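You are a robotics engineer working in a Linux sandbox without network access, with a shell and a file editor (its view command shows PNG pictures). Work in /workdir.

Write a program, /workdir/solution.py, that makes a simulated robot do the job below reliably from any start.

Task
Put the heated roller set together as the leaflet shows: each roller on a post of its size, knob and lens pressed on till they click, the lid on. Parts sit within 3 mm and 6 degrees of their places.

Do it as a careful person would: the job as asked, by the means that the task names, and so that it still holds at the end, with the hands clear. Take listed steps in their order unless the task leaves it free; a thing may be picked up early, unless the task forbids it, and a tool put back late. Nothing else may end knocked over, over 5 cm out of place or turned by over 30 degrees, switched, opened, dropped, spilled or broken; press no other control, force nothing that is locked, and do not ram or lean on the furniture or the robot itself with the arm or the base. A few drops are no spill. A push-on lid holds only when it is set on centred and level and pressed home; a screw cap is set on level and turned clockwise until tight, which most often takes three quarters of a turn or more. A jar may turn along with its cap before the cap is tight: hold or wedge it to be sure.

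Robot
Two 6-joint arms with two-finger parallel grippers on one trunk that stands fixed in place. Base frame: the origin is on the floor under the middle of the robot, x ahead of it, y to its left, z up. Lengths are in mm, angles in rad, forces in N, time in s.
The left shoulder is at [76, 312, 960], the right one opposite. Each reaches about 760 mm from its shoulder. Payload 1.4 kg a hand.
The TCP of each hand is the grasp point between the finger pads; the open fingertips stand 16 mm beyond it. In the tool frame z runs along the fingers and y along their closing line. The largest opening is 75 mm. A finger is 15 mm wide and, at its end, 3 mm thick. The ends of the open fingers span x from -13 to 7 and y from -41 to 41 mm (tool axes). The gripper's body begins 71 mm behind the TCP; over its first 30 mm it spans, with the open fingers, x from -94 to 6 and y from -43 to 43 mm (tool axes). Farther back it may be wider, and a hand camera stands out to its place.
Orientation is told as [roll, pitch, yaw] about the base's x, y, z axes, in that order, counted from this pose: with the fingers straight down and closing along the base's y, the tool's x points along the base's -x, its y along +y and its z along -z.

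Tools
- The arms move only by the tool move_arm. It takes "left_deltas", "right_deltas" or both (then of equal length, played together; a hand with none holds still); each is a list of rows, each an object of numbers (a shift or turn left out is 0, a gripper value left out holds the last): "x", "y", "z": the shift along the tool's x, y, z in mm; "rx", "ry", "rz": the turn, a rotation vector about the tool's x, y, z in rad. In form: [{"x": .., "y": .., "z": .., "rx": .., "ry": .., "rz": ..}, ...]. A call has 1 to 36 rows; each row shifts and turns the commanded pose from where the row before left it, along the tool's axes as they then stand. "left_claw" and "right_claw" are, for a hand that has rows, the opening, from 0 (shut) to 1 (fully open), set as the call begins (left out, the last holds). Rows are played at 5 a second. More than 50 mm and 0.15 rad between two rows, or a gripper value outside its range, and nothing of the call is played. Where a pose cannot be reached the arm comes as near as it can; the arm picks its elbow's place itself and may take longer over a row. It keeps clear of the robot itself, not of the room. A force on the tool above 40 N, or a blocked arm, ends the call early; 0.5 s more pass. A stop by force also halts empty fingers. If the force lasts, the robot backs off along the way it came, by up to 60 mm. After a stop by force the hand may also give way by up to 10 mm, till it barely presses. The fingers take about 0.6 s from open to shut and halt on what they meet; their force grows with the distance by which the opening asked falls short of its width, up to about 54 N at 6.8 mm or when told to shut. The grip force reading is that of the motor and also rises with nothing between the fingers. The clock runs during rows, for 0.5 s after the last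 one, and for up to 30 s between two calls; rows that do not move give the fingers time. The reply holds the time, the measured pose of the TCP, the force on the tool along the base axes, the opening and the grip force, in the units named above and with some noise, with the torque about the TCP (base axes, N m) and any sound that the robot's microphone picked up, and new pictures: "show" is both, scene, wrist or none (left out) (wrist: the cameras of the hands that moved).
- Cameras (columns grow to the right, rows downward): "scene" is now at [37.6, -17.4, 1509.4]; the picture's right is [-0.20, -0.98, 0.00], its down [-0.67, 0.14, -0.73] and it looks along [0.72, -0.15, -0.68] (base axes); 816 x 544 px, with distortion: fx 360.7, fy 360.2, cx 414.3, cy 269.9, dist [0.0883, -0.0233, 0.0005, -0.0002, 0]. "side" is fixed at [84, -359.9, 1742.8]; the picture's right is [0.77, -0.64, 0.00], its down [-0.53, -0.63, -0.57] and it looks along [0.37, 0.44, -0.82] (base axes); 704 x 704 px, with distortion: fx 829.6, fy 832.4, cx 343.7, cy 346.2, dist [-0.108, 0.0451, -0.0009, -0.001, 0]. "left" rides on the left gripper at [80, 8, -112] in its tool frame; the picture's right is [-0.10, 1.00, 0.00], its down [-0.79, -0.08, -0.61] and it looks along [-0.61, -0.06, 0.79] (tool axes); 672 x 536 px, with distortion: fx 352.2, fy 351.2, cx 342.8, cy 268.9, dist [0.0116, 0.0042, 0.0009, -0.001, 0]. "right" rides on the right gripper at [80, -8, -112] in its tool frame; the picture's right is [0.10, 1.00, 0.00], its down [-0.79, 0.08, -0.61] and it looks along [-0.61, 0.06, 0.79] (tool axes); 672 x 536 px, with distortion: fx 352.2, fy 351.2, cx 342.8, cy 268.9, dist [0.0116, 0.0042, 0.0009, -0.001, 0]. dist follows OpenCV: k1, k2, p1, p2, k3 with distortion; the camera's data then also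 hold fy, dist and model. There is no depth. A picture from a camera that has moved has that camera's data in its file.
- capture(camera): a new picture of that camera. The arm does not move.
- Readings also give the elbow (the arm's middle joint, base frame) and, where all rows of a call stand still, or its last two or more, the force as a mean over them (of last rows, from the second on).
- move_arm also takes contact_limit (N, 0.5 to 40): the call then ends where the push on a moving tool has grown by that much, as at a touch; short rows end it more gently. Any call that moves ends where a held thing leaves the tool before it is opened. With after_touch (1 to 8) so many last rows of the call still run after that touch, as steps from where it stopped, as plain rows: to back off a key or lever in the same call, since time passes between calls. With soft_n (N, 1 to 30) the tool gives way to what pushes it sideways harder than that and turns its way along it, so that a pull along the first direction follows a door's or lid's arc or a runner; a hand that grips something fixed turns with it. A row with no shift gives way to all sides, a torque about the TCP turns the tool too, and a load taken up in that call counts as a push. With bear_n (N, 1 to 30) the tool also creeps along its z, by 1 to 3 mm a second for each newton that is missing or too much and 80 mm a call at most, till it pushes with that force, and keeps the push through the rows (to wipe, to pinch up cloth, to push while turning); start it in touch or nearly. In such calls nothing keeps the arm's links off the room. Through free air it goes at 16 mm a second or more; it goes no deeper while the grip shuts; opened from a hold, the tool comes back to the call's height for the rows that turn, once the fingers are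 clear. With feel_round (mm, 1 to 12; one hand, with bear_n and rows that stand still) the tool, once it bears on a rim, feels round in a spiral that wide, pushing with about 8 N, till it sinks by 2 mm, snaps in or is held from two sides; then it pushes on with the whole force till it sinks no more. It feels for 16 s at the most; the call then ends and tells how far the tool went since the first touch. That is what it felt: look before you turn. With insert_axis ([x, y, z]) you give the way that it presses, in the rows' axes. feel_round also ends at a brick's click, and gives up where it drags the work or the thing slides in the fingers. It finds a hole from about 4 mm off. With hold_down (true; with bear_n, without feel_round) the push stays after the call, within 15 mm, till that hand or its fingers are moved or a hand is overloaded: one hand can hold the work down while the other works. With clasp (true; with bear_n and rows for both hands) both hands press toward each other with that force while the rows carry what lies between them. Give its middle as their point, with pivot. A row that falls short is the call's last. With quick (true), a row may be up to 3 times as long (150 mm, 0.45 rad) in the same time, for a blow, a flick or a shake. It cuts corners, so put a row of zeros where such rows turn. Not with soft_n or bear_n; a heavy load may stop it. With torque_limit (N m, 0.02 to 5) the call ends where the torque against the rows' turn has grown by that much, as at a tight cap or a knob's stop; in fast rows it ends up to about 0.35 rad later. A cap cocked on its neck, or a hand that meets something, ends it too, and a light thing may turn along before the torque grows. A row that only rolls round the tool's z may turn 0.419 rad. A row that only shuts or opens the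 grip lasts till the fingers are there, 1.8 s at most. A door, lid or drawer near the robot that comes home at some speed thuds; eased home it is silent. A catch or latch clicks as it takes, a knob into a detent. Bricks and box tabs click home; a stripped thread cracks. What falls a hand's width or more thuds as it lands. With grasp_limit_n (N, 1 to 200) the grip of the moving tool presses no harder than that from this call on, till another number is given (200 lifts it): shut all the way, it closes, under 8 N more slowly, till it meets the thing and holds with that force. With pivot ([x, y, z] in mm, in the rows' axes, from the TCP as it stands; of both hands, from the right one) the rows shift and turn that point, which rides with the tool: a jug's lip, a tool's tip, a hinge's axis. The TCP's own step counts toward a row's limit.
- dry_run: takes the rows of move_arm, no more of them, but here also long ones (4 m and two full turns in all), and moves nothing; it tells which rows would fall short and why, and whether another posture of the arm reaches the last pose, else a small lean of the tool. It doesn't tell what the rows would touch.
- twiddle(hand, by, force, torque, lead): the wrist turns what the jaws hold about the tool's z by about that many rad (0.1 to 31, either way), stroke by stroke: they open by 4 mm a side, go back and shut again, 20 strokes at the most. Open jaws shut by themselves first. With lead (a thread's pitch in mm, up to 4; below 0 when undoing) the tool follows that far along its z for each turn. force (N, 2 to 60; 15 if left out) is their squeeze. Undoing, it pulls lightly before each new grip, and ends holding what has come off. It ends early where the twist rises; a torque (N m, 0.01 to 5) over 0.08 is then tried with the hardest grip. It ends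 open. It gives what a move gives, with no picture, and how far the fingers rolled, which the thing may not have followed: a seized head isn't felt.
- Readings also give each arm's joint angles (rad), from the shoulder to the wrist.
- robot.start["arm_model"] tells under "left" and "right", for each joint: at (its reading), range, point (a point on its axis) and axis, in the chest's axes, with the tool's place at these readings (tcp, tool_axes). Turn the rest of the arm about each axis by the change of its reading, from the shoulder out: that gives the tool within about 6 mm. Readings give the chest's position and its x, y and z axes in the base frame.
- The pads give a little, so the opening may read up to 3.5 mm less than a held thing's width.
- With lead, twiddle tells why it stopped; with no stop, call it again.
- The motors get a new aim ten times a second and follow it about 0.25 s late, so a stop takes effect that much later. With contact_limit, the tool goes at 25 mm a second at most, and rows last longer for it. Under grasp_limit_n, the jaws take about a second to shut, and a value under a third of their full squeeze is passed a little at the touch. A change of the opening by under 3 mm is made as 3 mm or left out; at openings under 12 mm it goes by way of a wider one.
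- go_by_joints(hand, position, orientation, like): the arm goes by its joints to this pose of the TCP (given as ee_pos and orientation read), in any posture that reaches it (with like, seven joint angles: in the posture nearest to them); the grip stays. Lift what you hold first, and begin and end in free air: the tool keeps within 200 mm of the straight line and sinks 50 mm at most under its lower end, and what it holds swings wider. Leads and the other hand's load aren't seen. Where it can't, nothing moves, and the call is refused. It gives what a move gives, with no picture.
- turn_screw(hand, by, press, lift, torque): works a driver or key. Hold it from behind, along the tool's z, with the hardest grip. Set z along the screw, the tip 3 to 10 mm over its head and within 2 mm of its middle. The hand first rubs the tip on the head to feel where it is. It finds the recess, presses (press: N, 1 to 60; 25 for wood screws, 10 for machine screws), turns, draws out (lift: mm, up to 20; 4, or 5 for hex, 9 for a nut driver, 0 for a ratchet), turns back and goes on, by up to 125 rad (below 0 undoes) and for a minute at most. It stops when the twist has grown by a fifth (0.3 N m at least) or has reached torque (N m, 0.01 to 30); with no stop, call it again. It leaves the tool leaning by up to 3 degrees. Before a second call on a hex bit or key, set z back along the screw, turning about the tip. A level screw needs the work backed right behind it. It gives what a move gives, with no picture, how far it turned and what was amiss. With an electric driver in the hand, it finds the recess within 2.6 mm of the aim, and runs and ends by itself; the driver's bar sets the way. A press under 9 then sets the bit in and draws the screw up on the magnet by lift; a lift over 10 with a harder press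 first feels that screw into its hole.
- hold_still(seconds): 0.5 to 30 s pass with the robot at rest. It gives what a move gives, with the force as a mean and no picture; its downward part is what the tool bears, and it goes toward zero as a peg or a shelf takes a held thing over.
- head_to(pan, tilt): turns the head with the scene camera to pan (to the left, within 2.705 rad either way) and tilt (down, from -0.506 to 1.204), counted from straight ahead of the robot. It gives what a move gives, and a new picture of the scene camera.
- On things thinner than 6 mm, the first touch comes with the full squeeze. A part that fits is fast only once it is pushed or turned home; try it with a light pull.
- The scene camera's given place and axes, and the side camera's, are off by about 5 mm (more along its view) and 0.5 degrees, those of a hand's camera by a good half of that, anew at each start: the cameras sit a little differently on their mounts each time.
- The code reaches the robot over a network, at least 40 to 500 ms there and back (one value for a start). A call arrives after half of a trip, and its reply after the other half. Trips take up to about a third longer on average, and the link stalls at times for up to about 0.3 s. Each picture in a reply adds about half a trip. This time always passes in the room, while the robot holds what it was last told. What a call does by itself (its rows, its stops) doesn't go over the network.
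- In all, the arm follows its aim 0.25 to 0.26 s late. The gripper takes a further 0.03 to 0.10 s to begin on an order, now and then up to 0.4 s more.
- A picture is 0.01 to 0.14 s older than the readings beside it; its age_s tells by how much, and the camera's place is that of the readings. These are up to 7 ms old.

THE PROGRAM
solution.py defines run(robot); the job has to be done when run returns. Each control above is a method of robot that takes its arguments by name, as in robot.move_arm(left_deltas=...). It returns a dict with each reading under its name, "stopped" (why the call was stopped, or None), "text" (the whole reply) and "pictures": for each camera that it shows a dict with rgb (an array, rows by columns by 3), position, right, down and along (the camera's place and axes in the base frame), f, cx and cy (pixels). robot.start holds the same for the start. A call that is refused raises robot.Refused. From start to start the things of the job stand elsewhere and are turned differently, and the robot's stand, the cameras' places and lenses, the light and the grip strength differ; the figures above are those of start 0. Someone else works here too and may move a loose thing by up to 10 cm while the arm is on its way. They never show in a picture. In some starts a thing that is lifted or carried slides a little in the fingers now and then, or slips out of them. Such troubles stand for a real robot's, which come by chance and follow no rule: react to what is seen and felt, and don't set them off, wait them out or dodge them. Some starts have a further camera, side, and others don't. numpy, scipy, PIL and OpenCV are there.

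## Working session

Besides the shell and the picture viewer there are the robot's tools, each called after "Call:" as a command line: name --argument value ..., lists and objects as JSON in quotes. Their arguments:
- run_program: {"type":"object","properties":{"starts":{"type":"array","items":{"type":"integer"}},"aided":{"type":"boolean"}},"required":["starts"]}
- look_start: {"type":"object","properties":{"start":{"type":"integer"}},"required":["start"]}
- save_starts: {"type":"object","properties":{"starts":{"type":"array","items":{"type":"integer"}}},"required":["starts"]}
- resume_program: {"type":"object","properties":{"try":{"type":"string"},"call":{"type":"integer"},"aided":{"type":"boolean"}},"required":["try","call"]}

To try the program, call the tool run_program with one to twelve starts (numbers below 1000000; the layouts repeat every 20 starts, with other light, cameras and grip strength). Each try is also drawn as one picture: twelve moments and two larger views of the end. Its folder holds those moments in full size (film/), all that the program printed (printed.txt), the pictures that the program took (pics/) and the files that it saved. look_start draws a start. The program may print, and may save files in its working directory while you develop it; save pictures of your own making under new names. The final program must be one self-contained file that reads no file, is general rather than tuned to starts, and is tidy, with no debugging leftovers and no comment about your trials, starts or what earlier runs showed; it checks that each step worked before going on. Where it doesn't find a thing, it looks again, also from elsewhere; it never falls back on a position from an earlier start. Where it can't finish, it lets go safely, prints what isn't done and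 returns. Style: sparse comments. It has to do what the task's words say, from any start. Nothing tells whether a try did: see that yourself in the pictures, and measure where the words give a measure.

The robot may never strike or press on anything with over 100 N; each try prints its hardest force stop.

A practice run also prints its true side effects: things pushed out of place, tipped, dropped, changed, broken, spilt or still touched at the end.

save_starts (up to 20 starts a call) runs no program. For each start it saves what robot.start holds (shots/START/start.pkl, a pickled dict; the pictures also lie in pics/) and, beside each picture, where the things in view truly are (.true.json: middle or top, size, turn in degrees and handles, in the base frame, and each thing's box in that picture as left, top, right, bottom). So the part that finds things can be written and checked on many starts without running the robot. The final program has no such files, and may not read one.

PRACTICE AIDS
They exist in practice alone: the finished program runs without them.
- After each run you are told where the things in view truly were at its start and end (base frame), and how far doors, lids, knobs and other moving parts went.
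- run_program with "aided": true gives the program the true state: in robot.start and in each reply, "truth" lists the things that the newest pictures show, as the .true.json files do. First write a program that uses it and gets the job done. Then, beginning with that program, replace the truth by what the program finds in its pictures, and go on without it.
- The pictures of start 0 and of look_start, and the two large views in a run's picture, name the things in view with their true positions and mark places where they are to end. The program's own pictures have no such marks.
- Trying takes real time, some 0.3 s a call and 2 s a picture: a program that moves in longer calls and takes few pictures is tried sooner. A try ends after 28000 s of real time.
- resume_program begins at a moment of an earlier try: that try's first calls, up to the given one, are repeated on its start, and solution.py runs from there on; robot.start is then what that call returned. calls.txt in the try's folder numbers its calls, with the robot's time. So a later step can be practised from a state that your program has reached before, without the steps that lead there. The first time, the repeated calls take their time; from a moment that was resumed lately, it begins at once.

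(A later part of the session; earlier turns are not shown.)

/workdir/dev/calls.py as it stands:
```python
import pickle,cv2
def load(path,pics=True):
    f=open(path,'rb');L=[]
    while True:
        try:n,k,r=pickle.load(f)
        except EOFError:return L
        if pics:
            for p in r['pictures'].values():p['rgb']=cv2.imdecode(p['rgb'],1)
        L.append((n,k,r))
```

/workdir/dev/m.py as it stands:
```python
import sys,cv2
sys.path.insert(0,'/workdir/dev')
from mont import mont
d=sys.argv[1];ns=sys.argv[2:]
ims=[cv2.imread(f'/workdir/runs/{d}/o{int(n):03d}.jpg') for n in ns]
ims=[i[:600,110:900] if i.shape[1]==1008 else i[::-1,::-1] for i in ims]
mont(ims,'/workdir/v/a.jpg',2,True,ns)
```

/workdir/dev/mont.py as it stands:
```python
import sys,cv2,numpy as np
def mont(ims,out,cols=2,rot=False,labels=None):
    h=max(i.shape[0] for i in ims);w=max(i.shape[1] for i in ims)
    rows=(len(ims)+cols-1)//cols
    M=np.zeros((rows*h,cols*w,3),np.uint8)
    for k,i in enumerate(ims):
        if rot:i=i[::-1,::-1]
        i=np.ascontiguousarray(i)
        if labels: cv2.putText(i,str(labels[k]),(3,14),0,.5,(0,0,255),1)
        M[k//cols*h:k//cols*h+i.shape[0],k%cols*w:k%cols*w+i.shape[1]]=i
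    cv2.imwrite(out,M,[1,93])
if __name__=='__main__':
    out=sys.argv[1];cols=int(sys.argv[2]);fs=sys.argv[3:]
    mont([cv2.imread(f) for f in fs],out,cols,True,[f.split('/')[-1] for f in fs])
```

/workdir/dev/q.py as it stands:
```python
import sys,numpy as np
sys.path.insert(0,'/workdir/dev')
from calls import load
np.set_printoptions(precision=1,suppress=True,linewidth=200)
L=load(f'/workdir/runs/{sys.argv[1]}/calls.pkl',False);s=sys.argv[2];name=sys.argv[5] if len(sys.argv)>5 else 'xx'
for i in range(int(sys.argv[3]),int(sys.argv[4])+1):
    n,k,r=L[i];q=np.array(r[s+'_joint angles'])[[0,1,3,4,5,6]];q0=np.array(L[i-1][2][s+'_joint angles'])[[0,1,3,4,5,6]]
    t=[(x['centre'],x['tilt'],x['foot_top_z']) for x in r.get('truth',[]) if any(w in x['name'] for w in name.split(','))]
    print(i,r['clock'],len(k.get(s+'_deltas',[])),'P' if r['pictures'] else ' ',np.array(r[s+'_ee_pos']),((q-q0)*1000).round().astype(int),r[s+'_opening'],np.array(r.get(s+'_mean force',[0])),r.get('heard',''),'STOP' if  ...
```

```bash
cd /workdir; grep -n "look #14[0-9]\|look #15[0-9]\|look #2[67][0-9]" runs/014_start24/log.txt | cut -c1-220; python3 dev/q.py 014_start24 left 144 150 cup;
```

```text
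111:    look #142 r [15.8 -9.9  3.2  1.   4.  -1.7] [ 0.9 -0.8  2.7] med:24/0.2 med:10/0.5 sma:30/0.7 sma:35/0.7 pin:103/0.7 len:10/0.7 kno:29/0.7 lid:175/0.7
112:    look #144 r [ 15.3 -10.9   3.4   1.1   3.9  -1.8] [ 0.5 -1.9  3.1] lar:1/1.0 med:20/0.4 med:13/0.9 sma:29/0.7 sma:31/0.8 pin:103/0.7 len:9/0.6 kno:29/0.6 lid:168/0.8
116:    look #147 r [ 15.2 -10.9   3.2   1.1   3.9  -1.6] [ 0.2 -2.   3.2] lar:3/1.0 med:13/0.6 med:14/1.0 sma:22/0.9 sma:25/1.0 pin:96/0.8 len:11/0.5 kno:29/0.6 lid:132/0.8
118:    look #149 r [ 21.3 -19.    2.5   1.1   4.4  -2.1] [ 1.5 -3.5  1.3] lar:45/0.8 med:64/0.7 med:53/0.8 sma:42/1.0 sma:110/0.8 pin:96/0.5 lid:27/0.1 | err [1.3 2.1 0.1] tilt 4/0.2
120:    look #151 r [ 21.4 -18.8   2.9   1.    4.4  -2.3] [ 1.7 -3.1  1.8] lar:40/1.0 med:36/1.0 med:47/1.0 sma:3/0.0 sma:96/0.9 pin:96/0.5 lid:33/0.1 | err [0.6 1.7 0.9] tilt 4/0.8
123:    look #155 r [ 20.8 -19.6   2.9   1.1   4.3  -2.4] [ 1.3 -3.9  1.7] lar:42/1.0 med:42/1.0 med:47/1.0 sma:23/0.5 sma:98/0.8 pin:97/0.6 lid:31/0.1 | err [0.4 1.1 0.8] tilt 4/0.7
212:    look #262 r [ 16.6 -16.1  -1.7   1.6   3.7  -1.5] [-1.3 -1.5 -0.2] lar:3/1.0 med:7/0.7 med:17/1.0 sma:3/0.3 sma:28/0.8 pin:20/0.7 kno:45/0.6 lid:91/0.9
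213:    look #264 r [ 20.9 -20.7   0.    1.5   4.1  -1.8] [ 1.6 -2.7  0.5] hea:20/1.0 lar:15/0.0 lar:31/0.9 med:11/0.0 med:32/0.7 sma:20/0.9 sma:47/0.5 pin:43/0.2 len:12/0.8 kno:43/0.3 lid:35/0.0 | err [ 0.6  0.9 -2.8] t
215:    look #270 r [ 20.8 -21.5  -0.4   1.4   4.   -1.9] [ 1.6 -3.3  0.1] hea:20/0.9 lar:5/0.0 lar:27/0.9 med:33/0.7 sma:10/1.0 sma:34/0.5 pin:35/0.2 len:11/0.9 kno:44/0.2 lid:47/0.0 | err [ 0.8  0.5 -2.1] tilt 0/0.9
219:    look #277 r [ 23.6 -21.5   1.3   1.5   4.3  -1.9] [ 4.5 -3.3  1.9] hea:19/0.9 lar:20/0.0 lar:22/1.0 med:22/0.1 med:49/0.7 sma:5/1.0 sma:69/0.6 pin:37/0.3 len:12/0.8 kno:61/0.9 lid:48/1.0
144 317.8 0 P [ 285.8  361.8 1012. ] [ 0  0 -2  2  0  0] 41.9 [ 0.  -0.3 -1.4]   [([503.0, -197.0, 774.0], 0, [748.0, 801.0])]
145 320.5 0   [ 285.9  361.8 1012.3] [0 0 0 0 0 0] 41.9 [ 0.1 -0.2 -1.4]   [([503.0, -197.0, 774.0], 0, [748.0, 801.0])]
146 322.6 0   [ 285.9  361.8 1012.4] [0 0 0 0 0 0] 41.9 [ 0.4 -0.3 -1.1]   [([503.0, -197.0, 774.0], 0, [748.0, 801.0])]
147 323.4 0 P [ 285.9  361.8 1012.4] [0 0 0 0 0 0] 41.9 [ 0.4 -0.1 -0.8]   [([503.0, -197.0, 774.0], 0, [748.0, 801.0])]
148 330.4 0   [ 286.1  362.1 1013.1] [ 0  0 -2  0  0  0] 41.9 [-0.3 -0.1 -1. ]   [([653.0, 81.0, 841.0], 4, [813.0, 869.0])]
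149 331.2 0 P [ 286.1  362.1 1013.2] [ 0  0 -1  0  0  0] 41.9 [ 0.7  0.1 -0.8]   [([653.0, 81.0, 841.0], 4, [813.0, 869.0])]
150 337.0 0   [ 286.3  362.1 1013.6] [ 0 -2  0  0  0  0] 41.9 [ 0.4 -0.1 -0.7]   [([652.0, 87.0, 823.0], 4, [795.0, 851.0])]
```

```bash
cd /workdir; python3 dev/m.py 014_start24 147 149 262 264
```

```text
(no output)
```

View /workdir/v/a.jpg

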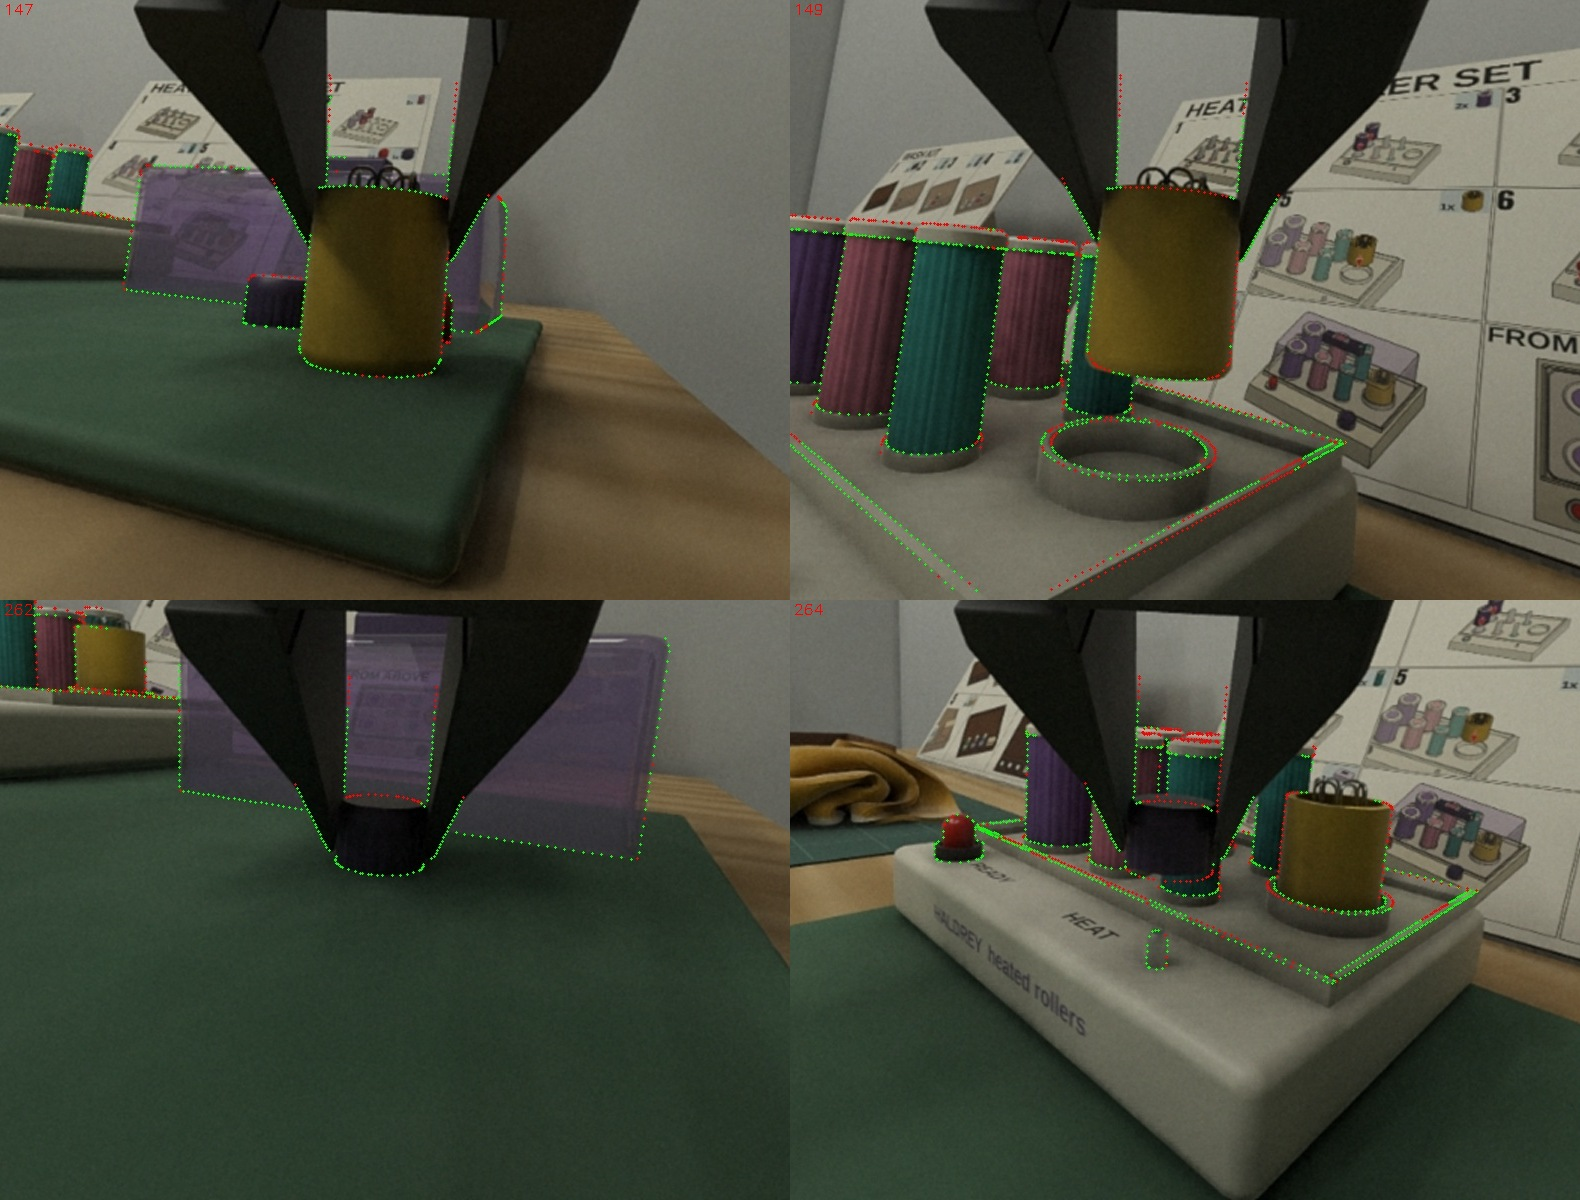

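```bash
cd /workdir; wc -l src/*.py; cat src/a_base.py src/b_arm.py
```

```text
  108 src/a_base.py
  155 src/b_arm.py
  133 src/c_shapes.py
  168 src/d_view.py
  156 src/e_world.py
  277 src/f_bench.py
  218 src/g_moves.py
  314 src/h_job.py
   54 src/z_dev.py
 1583 total
"""Puts the heated roller set together in the leaflet's order. Lengths in mm, angles in rad."""
import itertools
import re

import cv2
import numpy as np
from scipy.spatial import ConvexHull
from scipy.spatial.transform import Rotation

DEG = np.pi / 180
UP = np.array([0., 0., 1.])


class Trouble(Exception):
    """A step didn't work."""


def vec(*values):
    return np.array(values, float)


def norm(v):
    return float(np.linalg.norm(v))


def unit(v):
    return v / (np.linalg.norm(v, axis=-1, keepdims=True) + 1e-12)


def ramp(x, zero, one):
    return np.clip((x - zero) / (one - zero), 0, 1)


def turn(rotvec):
    return cv2.Rodrigues(np.asarray(rotvec, float))[0]


def rotvec(R):
    return Rotation.from_matrix(R).as_rotvec()


def swing(a, b):
    """The least rotation that takes direction a to b."""
    axis = np.cross(a, b)
    return turn(unit(axis) * np.arctan2(norm(axis), a @ b))


def pose(t=(0, 0, 0), R=np.eye(3)):
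    T = np.eye(4)
    T[:3, :3], T[:3, 3] = R, t
    return T


def numbers(T):
    return np.r_[T[:3, 3], rotvec(T[:3, :3])]


def upright(t, yaw=0.):
    return pose(t, turn(UP * yaw))


def inv(T):
    return pose(-T[:3, :3].T @ T[:3, 3], T[:3, :3].T)


def place(T, points):
    return points @ T[:3, :3].T + T[:3, 3]


def shifted(T, d):
    return pose(T[:3, 3] + d, T[:3, :3])


def between(A, B, s):
    w = rotvec(A[:3, :3].T @ B[:3, :3])
    return pose(A[:3, 3] + s * (B[:3, 3] - A[:3, 3]), A[:3, :3] @ turn(s * w))


def apart(A, B):
    return norm(A[:3, 3] - B[:3, 3]), norm(rotvec(A[:3, :3].T @ B[:3, :3]))


def adjoint(T):
    """Carries a small shift and turn from the frame T into the frame that T is given in."""
    A = np.zeros((6, 6))
    A[:3, :3] = A[3:, 3:] = T[:3, :3]
    A[:3, 3:] = np.cross(T[:3, 3], T[:3, :3].T).T
    return A


def heading(T):
    return np.arctan2(-T[0, 1], T[1, 1])


def lies(T):
    return T[2, 2] < .5


def half_turn(angle):
    """The angle, brought within a quarter turn of zero by half turns."""
    return (angle + np.pi / 2) % np.pi - np.pi / 2


def tool_axes(lean, azimuth, roll=0.):
    """Fingers down, then leaning away from the robot towards the azimuth."""
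    return Rotation.from_euler('xyz', [roll, -lean, azimuth]).as_matrix() @ np.diag([-1., 1, -1])


class Arm:
    """Moves one arm in terms of its readings, and makes up for the friction in its joints."""
    JOINTS = [0, 1, 3, 4, 5, 6]
    STRAIGHTEST = .4
    STIFFNESS = vec(80, 80, 80, 15, 10, 10)
    GRAIN = vec(1, 1, 1.5, 2, 2, 3) * 1e-3
    # How far each joint trails its command while it runs down and up.
    TRAIL = np.array([[-4, -26, -18, -12, -10, -8], [4, 27, 4, 14, 11, 8]]) * 1e-3

    def __init__(self, robot, side):
        self.robot, self.side = robot, side
        start = robot.start
        model = start['arm_model'][side]
        chest = pose(start['chest position'], np.array(start['chest axes']).T)
        self.zero = np.array(model['at'])[self.JOINTS]
        self.range = np.array(model['range'])[self.JOINTS]
        self.range[2, 0] = self.STRAIGHTEST
        self.pivots = place(chest, np.array(model['point'])[self.JOINTS])
        self.axes = unit(np.array(model['axis'])[self.JOINTS] @ chest[:3, :3].T)
        self.rest = chest @ pose(model['tcp'], Rotation.from_matrix(np.array(model['tool_axes']).T).as_matrix())
        self.trail = self.TRAIL.copy()
        self.snapped = False
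        self.read(start)
        self.command = self.reading

    def forward(self, q):
        T, points, axes = np.eye(4), [], []
        for point, axis, angle in zip(self.pivots, self.axes, q - self.zero):
            points.append(place(T, point))
            axes.append(T[:3, :3] @ axis)
            R = turn(axis * angle)
            T = T @ pose(point - R @ point, R)
        T = T @ self.rest
        return T, np.vstack([np.cross(axes, T[:3, 3] - points).T, np.transpose(axes)])

    def inverse(self, goal, q):
        """Joint angles for a pose, and by how much they miss it."""
        scale = vec(1, 1, 1, 200, 200, 200)
        for _ in range(25):
            T, J = self.forward(q)
            miss = scale * np.r_[goal[:3, 3] - T[:3, 3], rotvec(goal[:3, :3] @ T[:3, :3].T)]
            if norm(miss) < .02:
                break
            J = J * scale[:, None]
            for _ in range(2):  # the second time without the joints that are at their ends
                step = np.linalg.solve(J.T @ J + 30 * np.eye(6), J.T @ miss)
                J *= np.where(step < 0, q > self.range[:, 0], q < self.range[:, 1])
            q = np.clip(q + step * min(1, .4 / abs(step).max()), *self.range.T)
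        return q, norm(miss)

    def bend(self, goal):
        """How far the elbow is bent at a pose; zero if that is out of reach or a joint is near its end."""
        q, miss = self.inverse(goal, vec(0, .7, 1.2, .5, 1.57, 0))
        room = np.minimum(q - self.range[:, 0], self.range[:, 1] - q)
        return q[2] * (miss < .5 and q[2] > .6 and room.min() > .1)

    def bearing(self, point):
        return np.arctan2(*(point - self.pivots[1])[1::-1])

    def read(self, reply):
        get = lambda name: np.array(reply[f'{self.side}_{name}'], float)
        roll, pitch, yaw = get('orientation')
        self.reading = pose(get('ee_pos'), tool_axes(-pitch, yaw, roll))
        self.q = self.inverse(self.reading, get('joint angles')[self.JOINTS])[0]
        self.force = get('mean force' if f'{self.side}_mean force' in reply else 'force')
        self.opening = float(get('opening'))

    def play(self, commands, rest=0, **options):
        rows = []
        for goal in commands:
            first = self.command
            far, angle = apart(first, goal)
            count = int(max(far / 45, angle / .14)) + 1
            for k in range(count):
                T = between(first, goal, (k + 1) / count)
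                step = inv(self.command) @ T
                rows.append(dict(zip(('x', 'y', 'z', 'rx', 'ry', 'rz'), [*step[:3, 3], *rotvec(step[:3, :3])])))
                self.command = T
        rows += [{'x': 0.}] * rest
        while True:
            reply = self.robot.move_arm(**{self.side + '_deltas': rows[:36]}, **options)
            rows = rows[36:]
            self.read(reply)
            for sound in re.findall('snap|click|pop', str(reply.get('heard'))):
                self.snapped = sound != 'pop'
            if reply['stopped'] or 'out of reach' in reply['text']:
                self.command, rows = self.reading, []
            if not rows:
                return reply

    def lead(self):
        return self.inverse(self.command, self.q)[0] - self.q

    def move(self, *goals, step=22., learn=True, **options):
        """Straight from goal to goal. Each joint's command leads it by its trail."""
        first, path = self.reading, []
        for goal in goals:
            far, angle = apart(first, goal)
            count = int(max(far / step, angle * 300 / step)) + 1
            path += [between(first, goal, (k + 1) / count) for k in range(count)]
            first = goal
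        q = turning = self.q
        lead, way, commands = self.lead(), np.zeros(6), []
        for T in path:
            q = self.inverse(T, q)[0]
            going = abs(q - turning) > self.GRAIN
            way = np.where(going, np.sign(q - turning), way)
            turning = np.where(going, q, turning)
            lead = np.where(way > 0, self.trail[1], np.where(way < 0, self.trail[0], lead))
            commands.append(self.forward(q + lead)[0])
        if self.play(commands, 2, **options)['stopped'] or learn and apart(self.reading, goal)[0] > 45:
            raise Trouble(f'the {self.side} arm was held up')
        if learn:
            self.learn(way, q)

    def learn(self, way, wanted):
        """What a joint fell short by adds to its trail, and partly to the opposite one, as a load would."""
        self.trail += (wanted - self.q) * abs(way) * (.5 + .2 * np.outer((-1, 1), way))
        usual = self.TRAIL[1] - self.TRAIL[0]
        width = np.clip(self.trail[1] - self.trail[0], .6 * usual, 1.5 * usual)
        self.trail = np.clip(self.trail.mean(0), -.06, .06) + np.outer((-.5, .5), width)

    def nudge(self, point, shift, twist=None):
        """Shifts a point that rides with the tool by a little: up or down with the shoulder, sideways with
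        the wrist, whose short levers make the finest steps. A twist is about the vertical."""
        before, J = self.q, self.forward(self.q)[1]
        J = np.vstack([J[:3] + np.cross(J[3:].T, point - self.reading[:3, 3]).T, 100 * J[5]])
        rows, joints = [0, 1], [3, 4]
        for row, joint, wanted in ((2, 1, shift[2]), (3, 5, twist is not None)):
            if wanted:
                rows, joints = rows + [row], joints + [joint]
        J, change = J[np.ix_(rows, joints)], np.zeros(6)
        change[joints] = np.linalg.solve(J.T @ J + 300 * np.eye(len(rows)), J.T @ np.r_[shift, 100 * (twist or 0)][rows])
        way = np.sign(change) * (abs(change) > .0015)
        lead = np.where(way > 0, self.trail[1], np.where(way < 0, self.trail[0], self.lead()))
        self.play([self.forward(before + change * abs(way) + lead)[0]], 2)
        self.learn(way, before + change)

    def push(self, force):
        """Sets the commands so far beyond where the arm stands that it pushes with this force."""
        lead = force @ self.forward(self.q)[1][:3] / 1000 / self.STIFFNESS
        goal = self.forward(self.q + lead + self.trail.mean(0))[0]
        count = int(apart(self.command, goal)[0] / 8) + 1
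        self.play([between(self.command, goal, (k + 1) / count) for k in range(count)], 2)

    def relax(self):
        self.push(np.zeros(3))

    def claw(self, opening):
        return {self.side + '_claw': float(np.clip(opening / 75, 0, 1))}

    def grip(self, opening):
        self.play([], 6, **self.claw(opening))
```

```bash
cd /workdir; cat src/c_shapes.py src/d_view.py
```

```text
class Solid:
    """A convex piece of a thing. Its colour tells how its outline shows in a picture."""

    def __init__(self, corners, colour=None):
        self.corners, self.colour = np.array(corners, float), colour
        hull = ConvexHull(self.corners)
        self.planes = np.unique(hull.equations.round(4), axis=0)
        face, corner = np.nonzero(hull.neighbors > np.arange(len(hull.neighbors))[:, None])
        sides = hull.equations[np.c_[face, hull.neighbors[face, corner]]]
        ends = hull.simplices[face[:, None], (corner[:, None] + [1, 2]) % 3]
        sharp = (sides[:, 0, :3] * sides[:, 1, :3]).sum(1) < .9999
        self.sides, self.edges = sides[sharp], self.corners[ends[sharp]]
        self.middle = (self.corners.min(0) + self.corners.max(0)) / 2
        self.radius = np.linalg.norm(self.corners - self.middle, axis=1).max()

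    def outline(self, eye, step):
        """Points on the outline as seen from the eye, their tangents and their ways out."""
        facing = self.sides[..., :3] @ eye + self.sides[..., 3] > 0
        rim = facing[:, 0] != facing[:, 1]
        first, along = self.edges[rim, 0], self.edges[rim, 1] - self.edges[rim, 0]
        length = np.linalg.norm(along, axis=1)
        run = np.cumsum(length)
        marks = np.arange(step / 2, length.sum(), step)
        k = np.searchsorted(run, marks)
        points = first[k] + along[k] * (1 - (run[k] - marks) / length[k])[:, None]
        return points, unit(along[k]), unit(points - self.middle)

    def hides(self, points, eye, margin):
        ray = points - eye
        share = np.clip(ray @ (self.middle - eye) / (ray * ray).sum(1), 0, 1)
        near = np.linalg.norm(eye + share[:, None] * ray - self.middle, axis=1) < self.radius + 2
        start = self.planes[:, :3] @ eye + self.planes[:, 3] - margin[near, None]
        slope = ray[near] @ self.planes[:, :3].T + 1e-12
        meet = -start / slope
        enter = np.where(slope < 0, meet, 0).max(1, initial=0)
        leave = np.where(slope > 0, meet, 1).min(1, initial=1)
        near[near] = (leave > enter) & (enter > 0)
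        return near

    def gap(self, points):
        return (points @ self.planes[:, :3].T + self.planes[:, 3]).max(1)

    def skin(self, step):
        """Points all over the surface."""
        axes = [np.linspace(a, b, int((b - a) / step) + 2) for a, b in zip(self.corners.min(0), self.corners.max(0))]
        grid = np.stack(np.meshgrid(*axes), -1).reshape(-1, 3)
        gap = self.gap(grid)
        ridges = [np.linspace(a, b, int(norm(b - a) / step) + 2) for a, b in self.edges]
        return np.unique(np.vstack([grid[(gap < .1) & (gap > -step / 2)], *ridges]).round(1), axis=0)


def lathe(profile, colour=None, at=(0, 0, 0), sides=32):
    angles = np.arange(sides) * 2 * np.pi / sides
    return Solid([vec(r * np.cos(a), r * np.sin(a), z) + at for r, z in profile for a in angles], colour)


def drum(radius, low, high, colour=None, at=(0, 0, 0)):
    return lathe([(radius, low), (radius, high)], colour, at)


def block(xs, ys, zs, colour=None, bevel=0., sunk=False):
    """A box with rounded edges; if sunk, those of its foot are sharp."""
    inner = [(a + bevel, b - bevel) for a, b in (sorted(xs), sorted(ys), (zs[0] - sunk * bevel, zs[1]))]
    ways = unit(vec(*itertools.product((0, 1), repeat=3))[1:]) * bevel
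    corners = [vec(inner[0][i], inner[1][j], inner[2][k]) + way * (2 * vec(i, j, k) - 1)
               for i, j, k in itertools.product((0, 1), repeat=3) for way in ways]
    return Solid(np.maximum(corners, (-np.inf, -np.inf, zs[0])), colour)


# The set's measures. A thing's origin is the middle of its foot; the heater's x points away from its panel.
DECK, POST, RIM = 35.7, 49.8, 7.
SIZES = {  # colour; radius of flange, body, cap mark, post and ring mark; the posts' y
    'large': ('purple', 19.05, 18.15, 11.3, 11., 16.9, 68.),
    'medium': ('pink', 15.55, 14.7, 9.2, 8., 13.4, 18.),
    'small': ('teal', 12.5, 11.65, 7.3, 5.1, 10.3, -26.)}
POST_ROWS = (46., -14.)
SOCKET, SHAFT, CUP_RING, LID_SEAT = vec(-65, 75, DECK), vec(-65, -60, DECK), vec(16, -70, DECK), vec(16, 0, DECK)


def heater_shape():
    solids = [block((-84, 84), (-110, 110), (0, DECK), None, 5), drum(10.4, 0, 5.8, 'black', SOCKET),
              lathe([(2.9, 0), (2.9, 7.3), (1.9, 9.8)], 'any', SHAFT), drum(22.9, 0, 8.7, None, CUP_RING),
              drum(23.2, 8.9, 9, 'bright', CUP_RING), drum(20.7, 8.9, 9, 'hollow', CUP_RING)]
    for colour, _, _, _, post, mark, y in SIZES.values():
        for x in POST_ROWS:
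            solids += [drum(mark, 0, .1, colour, (x, y, DECK)),
                       lathe([(post, 0), (post, POST - 4.1), (post - 3, POST)], 'any', (x, y, DECK))]
    for way in (-1, 1):
        for xs, ys in ((way * vec(59.9, 62.2), (-105.2, 105.2)), (vec(-62.2, 62.2), way * vec(102.9, 105.2))):
            solids += [block(LID_SEAT[0] + xs, ys, DECK + vec(0, RIM - .1)),
                       block(LID_SEAT[0] + xs, ys, DECK + vec(RIM - .1, RIM), 'bright')]
    return solids


def roller_shape(size):
    colour, flange, body, mark = SIZES[size][:4]
    return [drum(body, 4.2, 57.6, colour), drum(mark, 62.7, 62.8, colour), drum(flange, 0, 4.2, 'white'),
            lathe([(flange, 57.6), (flange, 61), (flange - 1.7, 62.7)], 'white')]


def cup_shape():
    return [lathe([(17.2, 0), (19, 2.6), (19, 45)], 'yellow'), drum(12, 45, 53)]


def knob_shape():
    return [lathe([(12.7, 0), (12.7, 16.1), (10.9, 17.9)], 'violet')]


def lens_shape():
    return [lathe([(6.8, 0), (6.8, 13.4), (6, 16.2), (4.1, 18.3), (1.5, 19.4)], 'red')]


def lid_shape():
    return [block((-56.6, 56.6), (-99.7, 99.7), (0, 71.8), 'tint', 3.5, True),
            block((-7.9, 7.9), (-34.6, 34.6), (71.8, 89.5), 'dark', 2.5)]


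def finger_shape(side):
    """In tool axes, from the inner face."""
    cuts = [[(x, side * y, z) for x in (7, far) for y in (0, thick)]
            for z, far, thick in ((16, -4, 2.8), (-15.5, -32, 8.2), (-53, -62, 24.5))]
    return [Solid(cuts[0] + cuts[1], 'dark'), Solid(cuts[1] + cuts[2]), block((-70, 8), (0, side * 32), (-80, -53))]


def palm_shape():
    return [block((-94, 8), (-45, 45), (-101, -56)), block((-94, 15), (-45, 45), (-200, -101))]


def camera_shape(x, y, z):
    return [block((x - 12, x + 24), (y - 15, y + 15), (z - 26, z + 10), None, 12),
            block((15, x), (y - 7, y + 7), (z - 18, z))]


HUES = {  # hue, half its width, and the saturations between which it comes to count
    'purple': (260, 28, .2, .3), 'pink': (338, 17, .2, .3), 'teal': (177, 16, .3, .42), 'yellow': (43, 9, .52, .64),
    'red': (2, 16, .55, .7), 'violet': (262, 55, .07, .13)}
LIGHTER = {'dark': -1, 'hollow': -1, 'bright': 1}
TELLING, FAINT = [*HUES, 'tint', 'dark', 'black'], ['any', 'bright', 'hollow']


def member(rgb, colour):
    """How much each white-balanced pixel is of this colour, from 0 to 1."""
    hsv = cv2.cvtColor(np.ascontiguousarray(rgb, np.float32).reshape(1, -1, 3), cv2.COLOR_RGB2HSV)
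    hue, sat, value = hsv[0].T.reshape(3, *rgb.shape[:-1])
    if colour == 'tint':
        return ramp(rgb @ np.float32([.35, -1, .65]) / (rgb.mean(-1) + .03), -.2, .2)
    if colour == 'dark':
        return ramp(np.log(value + .02), -.4, -1.5)
    if colour == 'white':
        return ramp(sat, .27, .15) * ramp(value, .3, .45)
    if colour == 'black':
        return ramp(value, .42, .3) * ramp(sat, .3, .2)
    middle, width, pale, full = HUES[colour]
    off = abs((hue - middle + 180) % 360 - 180)
    return ramp(off, width * 1.25, width * .75) * ramp(sat, pale, full) * ramp(value, .06, .12)


def camera_pose(picture):
    U, _, V = np.linalg.svd(np.array([picture['right'], picture['down'], picture['along']], float).T)
    return pose(picture['position'], U @ V)


class View:
    """A picture, with the frame of the camera that took it."""

    def __init__(self, picture, camera):
        self.camera = camera
        self.focal = vec(picture['f'], picture.get('fy', picture['f']))
        self.centre = vec(picture['cx'], picture['cy'])
        self.dist = vec(*picture.get('dist', [0] * 5))
        rgb = picture['rgb']
        self.size = vec(*rgb.shape[1::-1])
        small = cv2.resize(rgb, None, fx=.25, fy=.25, interpolation=cv2.INTER_AREA).reshape(-1, 3) + np.float32(1)
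        low, high = small.min(1), small.max(1)
        grey = (low > .62 * high) & (high < 250)
        white = np.median(small[grey & (low >= np.percentile(low[grey], 88))], 0)
        camera.casts.append(white / white[1])
        white = np.median(camera.casts, 0) * max(white[1], 150)
        self.image = cv2.GaussianBlur((rgb / white).astype(np.float32), (0, 0), .7)
        self.maps = {}

    def project(self, points):
        local = place(inv(self.camera.pose), points)
        x, y = np.moveaxis(local[..., :2] / np.maximum(local[..., 2:], 1), -1, 0)
        r = np.minimum(x * x + y * y, 2)
        k1, k2, p1, p2, k3 = self.dist
        gain = 1 + r * (k1 + r * (k2 + r * k3))
        bent = [x * gain + 2 * p1 * x * y + p2 * (r + 2 * x * x), y * gain + 2 * p2 * x * y + p1 * (r + 2 * y * y)]
        return np.stack(bent, -1) * self.focal + self.centre

    def rays(self, pixels):
        flat = ((pixels - self.centre) / self.focal).reshape(-1, 1, 2)
        flat = cv2.undistortPoints(flat, np.eye(3), self.dist)[:, 0]
        return np.c_[flat, np.ones(len(flat))] @ self.camera.pose[:3, :3].T

    def shows(self, pixels, border=5):
        return ((pixels > border) & (pixels < self.size - border - 1)).all(-1)

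    def share(self, colour):
        if colour not in self.maps:
            self.maps[colour] = member(self.image, colour).astype(np.float32)
        return self.maps[colour]

    def blobs(self, colour, least=6):
        """The rays to the patches of a colour, the largest first."""
        mask = cv2.morphologyEx(np.uint8(self.share(colour) > .5), cv2.MORPH_OPEN, np.ones((2, 2)))
        _, _, stats, middles = cv2.connectedComponentsWithStats(mask)
        order = [k for k in 1 + np.argsort(-stats[1:, 4]) if stats[k, 4] >= least][:12]
        return self.rays(middles[order] - .5) if order else np.zeros((0, 3))

    def sample(self, image, pixels):
        return cv2.remap(image, pixels.astype(np.float32), None, cv2.INTER_LINEAR)

    def likeness(self, edges, moves, depth):
        """For each move of the edges: how far their colours then lie inside them and not outside."""
        points = np.einsum('mij,nj->mni', moves[:, :3, :3], edges.points) + moves[:, None, :3, 3]
        pixels = self.project(points)
        across = edges.normals * np.maximum(depth * edges.scale, 1.3)[:, None]
        total = np.zeros(len(moves))
        for colour in set(edges.colours):
            these, share = edges.colours == colour, self.share(colour)
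            inside = self.sample(share, pixels[:, these] - across[these])
            outside = self.sample(share, pixels[:, these] + across[these])
            total += np.maximum(inside - outside, 0).sum(1)
        return total

    def seek(self, edges, reach):
        """Searches across each edge for the step that its colour makes; gives its offset and its weight."""
        steps = np.arange(-np.ceil(reach.max()) - 3, np.ceil(reach.max()) + 3.1, .5)
        pixels = edges.pixels[:, None] + steps[:, None] * edges.normals[:, None]
        aside = 1.2 * edges.normals[:, None, ::-1] * [1, -1]
        line = sum(self.sample(self.image, pixels + k * aside) for k in (-1, 0, 1)) / 3
        slope = np.linalg.norm(line[:, 2:] - line[:, :-2], axis=2)
        inside, outside, steps = line[:, 1:-9], line[:, 9:-1], steps[5:-5]
        deeper = self.sample(self.image, pixels[:, 5:-5] - (np.maximum(1.3 * edges.scale, 2)[:, None] * edges.normals)[:, None])
        before, here, after = slope[:, 3:-5], slope[:, 4:-4], slope[:, 5:-3]
        light_in, light_out = inside.mean(2), outside.mean(2)
        contrast = here / (light_in + light_out + .15)
        score = (here >= before) * (here > after) * (contrast > .015) * contrast / (contrast + .05)
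        score *= self.shows(pixels[:, 5:-5], 3) * (abs(steps) <= reach[:, None])
        lighter = (light_in - light_out) / (light_in + light_out + .01)
        for colour in set(edges.colours) - {'any'}:
            these = edges.colours == colour
            if colour in LIGHTER:
                fits = ramp(LIGHTER[colour] * lighter[these], .01, .08)
            else:
                own = np.maximum(member(inside[these], colour), .7 * member(deeper[these], colour))
                fits = ramp(own - member(outside[these], colour), .05, .5)
            if colour == 'violet':  # in shade it is all but black
                fits = np.maximum(fits, ramp(-lighter[these], .05, .2) * ramp(light_in[these], .35, .25))
            score[these] *= fits
        best = (score * np.exp(-1.4 * (steps / reach[:, None]) ** 2)).argmax(1)
        at = np.arange(len(best)), best
        bend = np.minimum(before[at] - 2 * here[at] + after[at], -1e-6)
        return steps[best] + np.clip(.25 * (before[at] - after[at]) / bend, -.5, .5), score[at]


class Edges:
    """The points of some things' outlines that a view should show."""

    def __init__(self, view, things, others=(), spacing=4.):
        eye = view.camera.pose[:3, 3]
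        poses = {thing: thing.pose for thing in (*things, *others)}
        rows, solids = [np.zeros((0, 11))], []
        for k, thing in enumerate(things):
            T = poses[thing]
            local = place(inv(T), eye)
            for solid in thing.solids:
                if solid.colour:
                    step = spacing * norm(solid.middle - local) / view.focal[0]
                    points, along, out = solid.outline(local, min(step, solid.radius / 3))
                    rows.append(np.c_[place(T, points), along @ T[:3, :3].T, out @ T[:3, :3].T,
                                      np.tile([k, len(solids)], (len(points), 1))])
                    solids.append(solid)
        rows = np.vstack(rows)
        colours = np.array([solid.colour for solid in solids], 'U6')
        self.whole = np.isin(colours[rows[:, 10].astype(int)], TELLING).sum()
        depth = place(inv(view.camera.pose), rows[:, :3])[:, 2]
        rows = rows[(depth > 25) & view.shows(view.project(rows[:, :3]))]
        for thing, T in poses.items():
            local, points = place(inv(T), eye), place(inv(T), rows[:, :3])
            own = rows[:, 9] == (things.index(thing) if thing in things else -1)
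            margin, hidden = np.where(own, -.3, 1.), np.zeros(len(rows), bool)
            for solid in thing.solids:
                hidden |= solid.hides(points, local, margin)
            rows = rows[~hidden]
        self.points, self.owner = rows[:, :3], rows[:, 9].astype(int)
        self.colours = colours[rows[:, 10].astype(int)]
        self.pixels = view.project(self.points)
        self.scale = view.focal[0] / np.linalg.norm(self.points - eye, axis=1)
        normals = unit(view.project(self.points + .1 * rows[:, 3:6]) - self.pixels)[:, ::-1] * [1, -1]
        out = view.project(self.points + .1 * rows[:, 6:9]) - self.pixels
        self.normals = normals * np.sign((out * normals).sum(1))[:, None]

    def telling(self):
        these = np.isin(self.colours, TELLING)
        for name in ('points', 'owner', 'colours', 'pixels', 'scale', 'normals'):
            setattr(self, name, getattr(self, name)[these])
        return self
```

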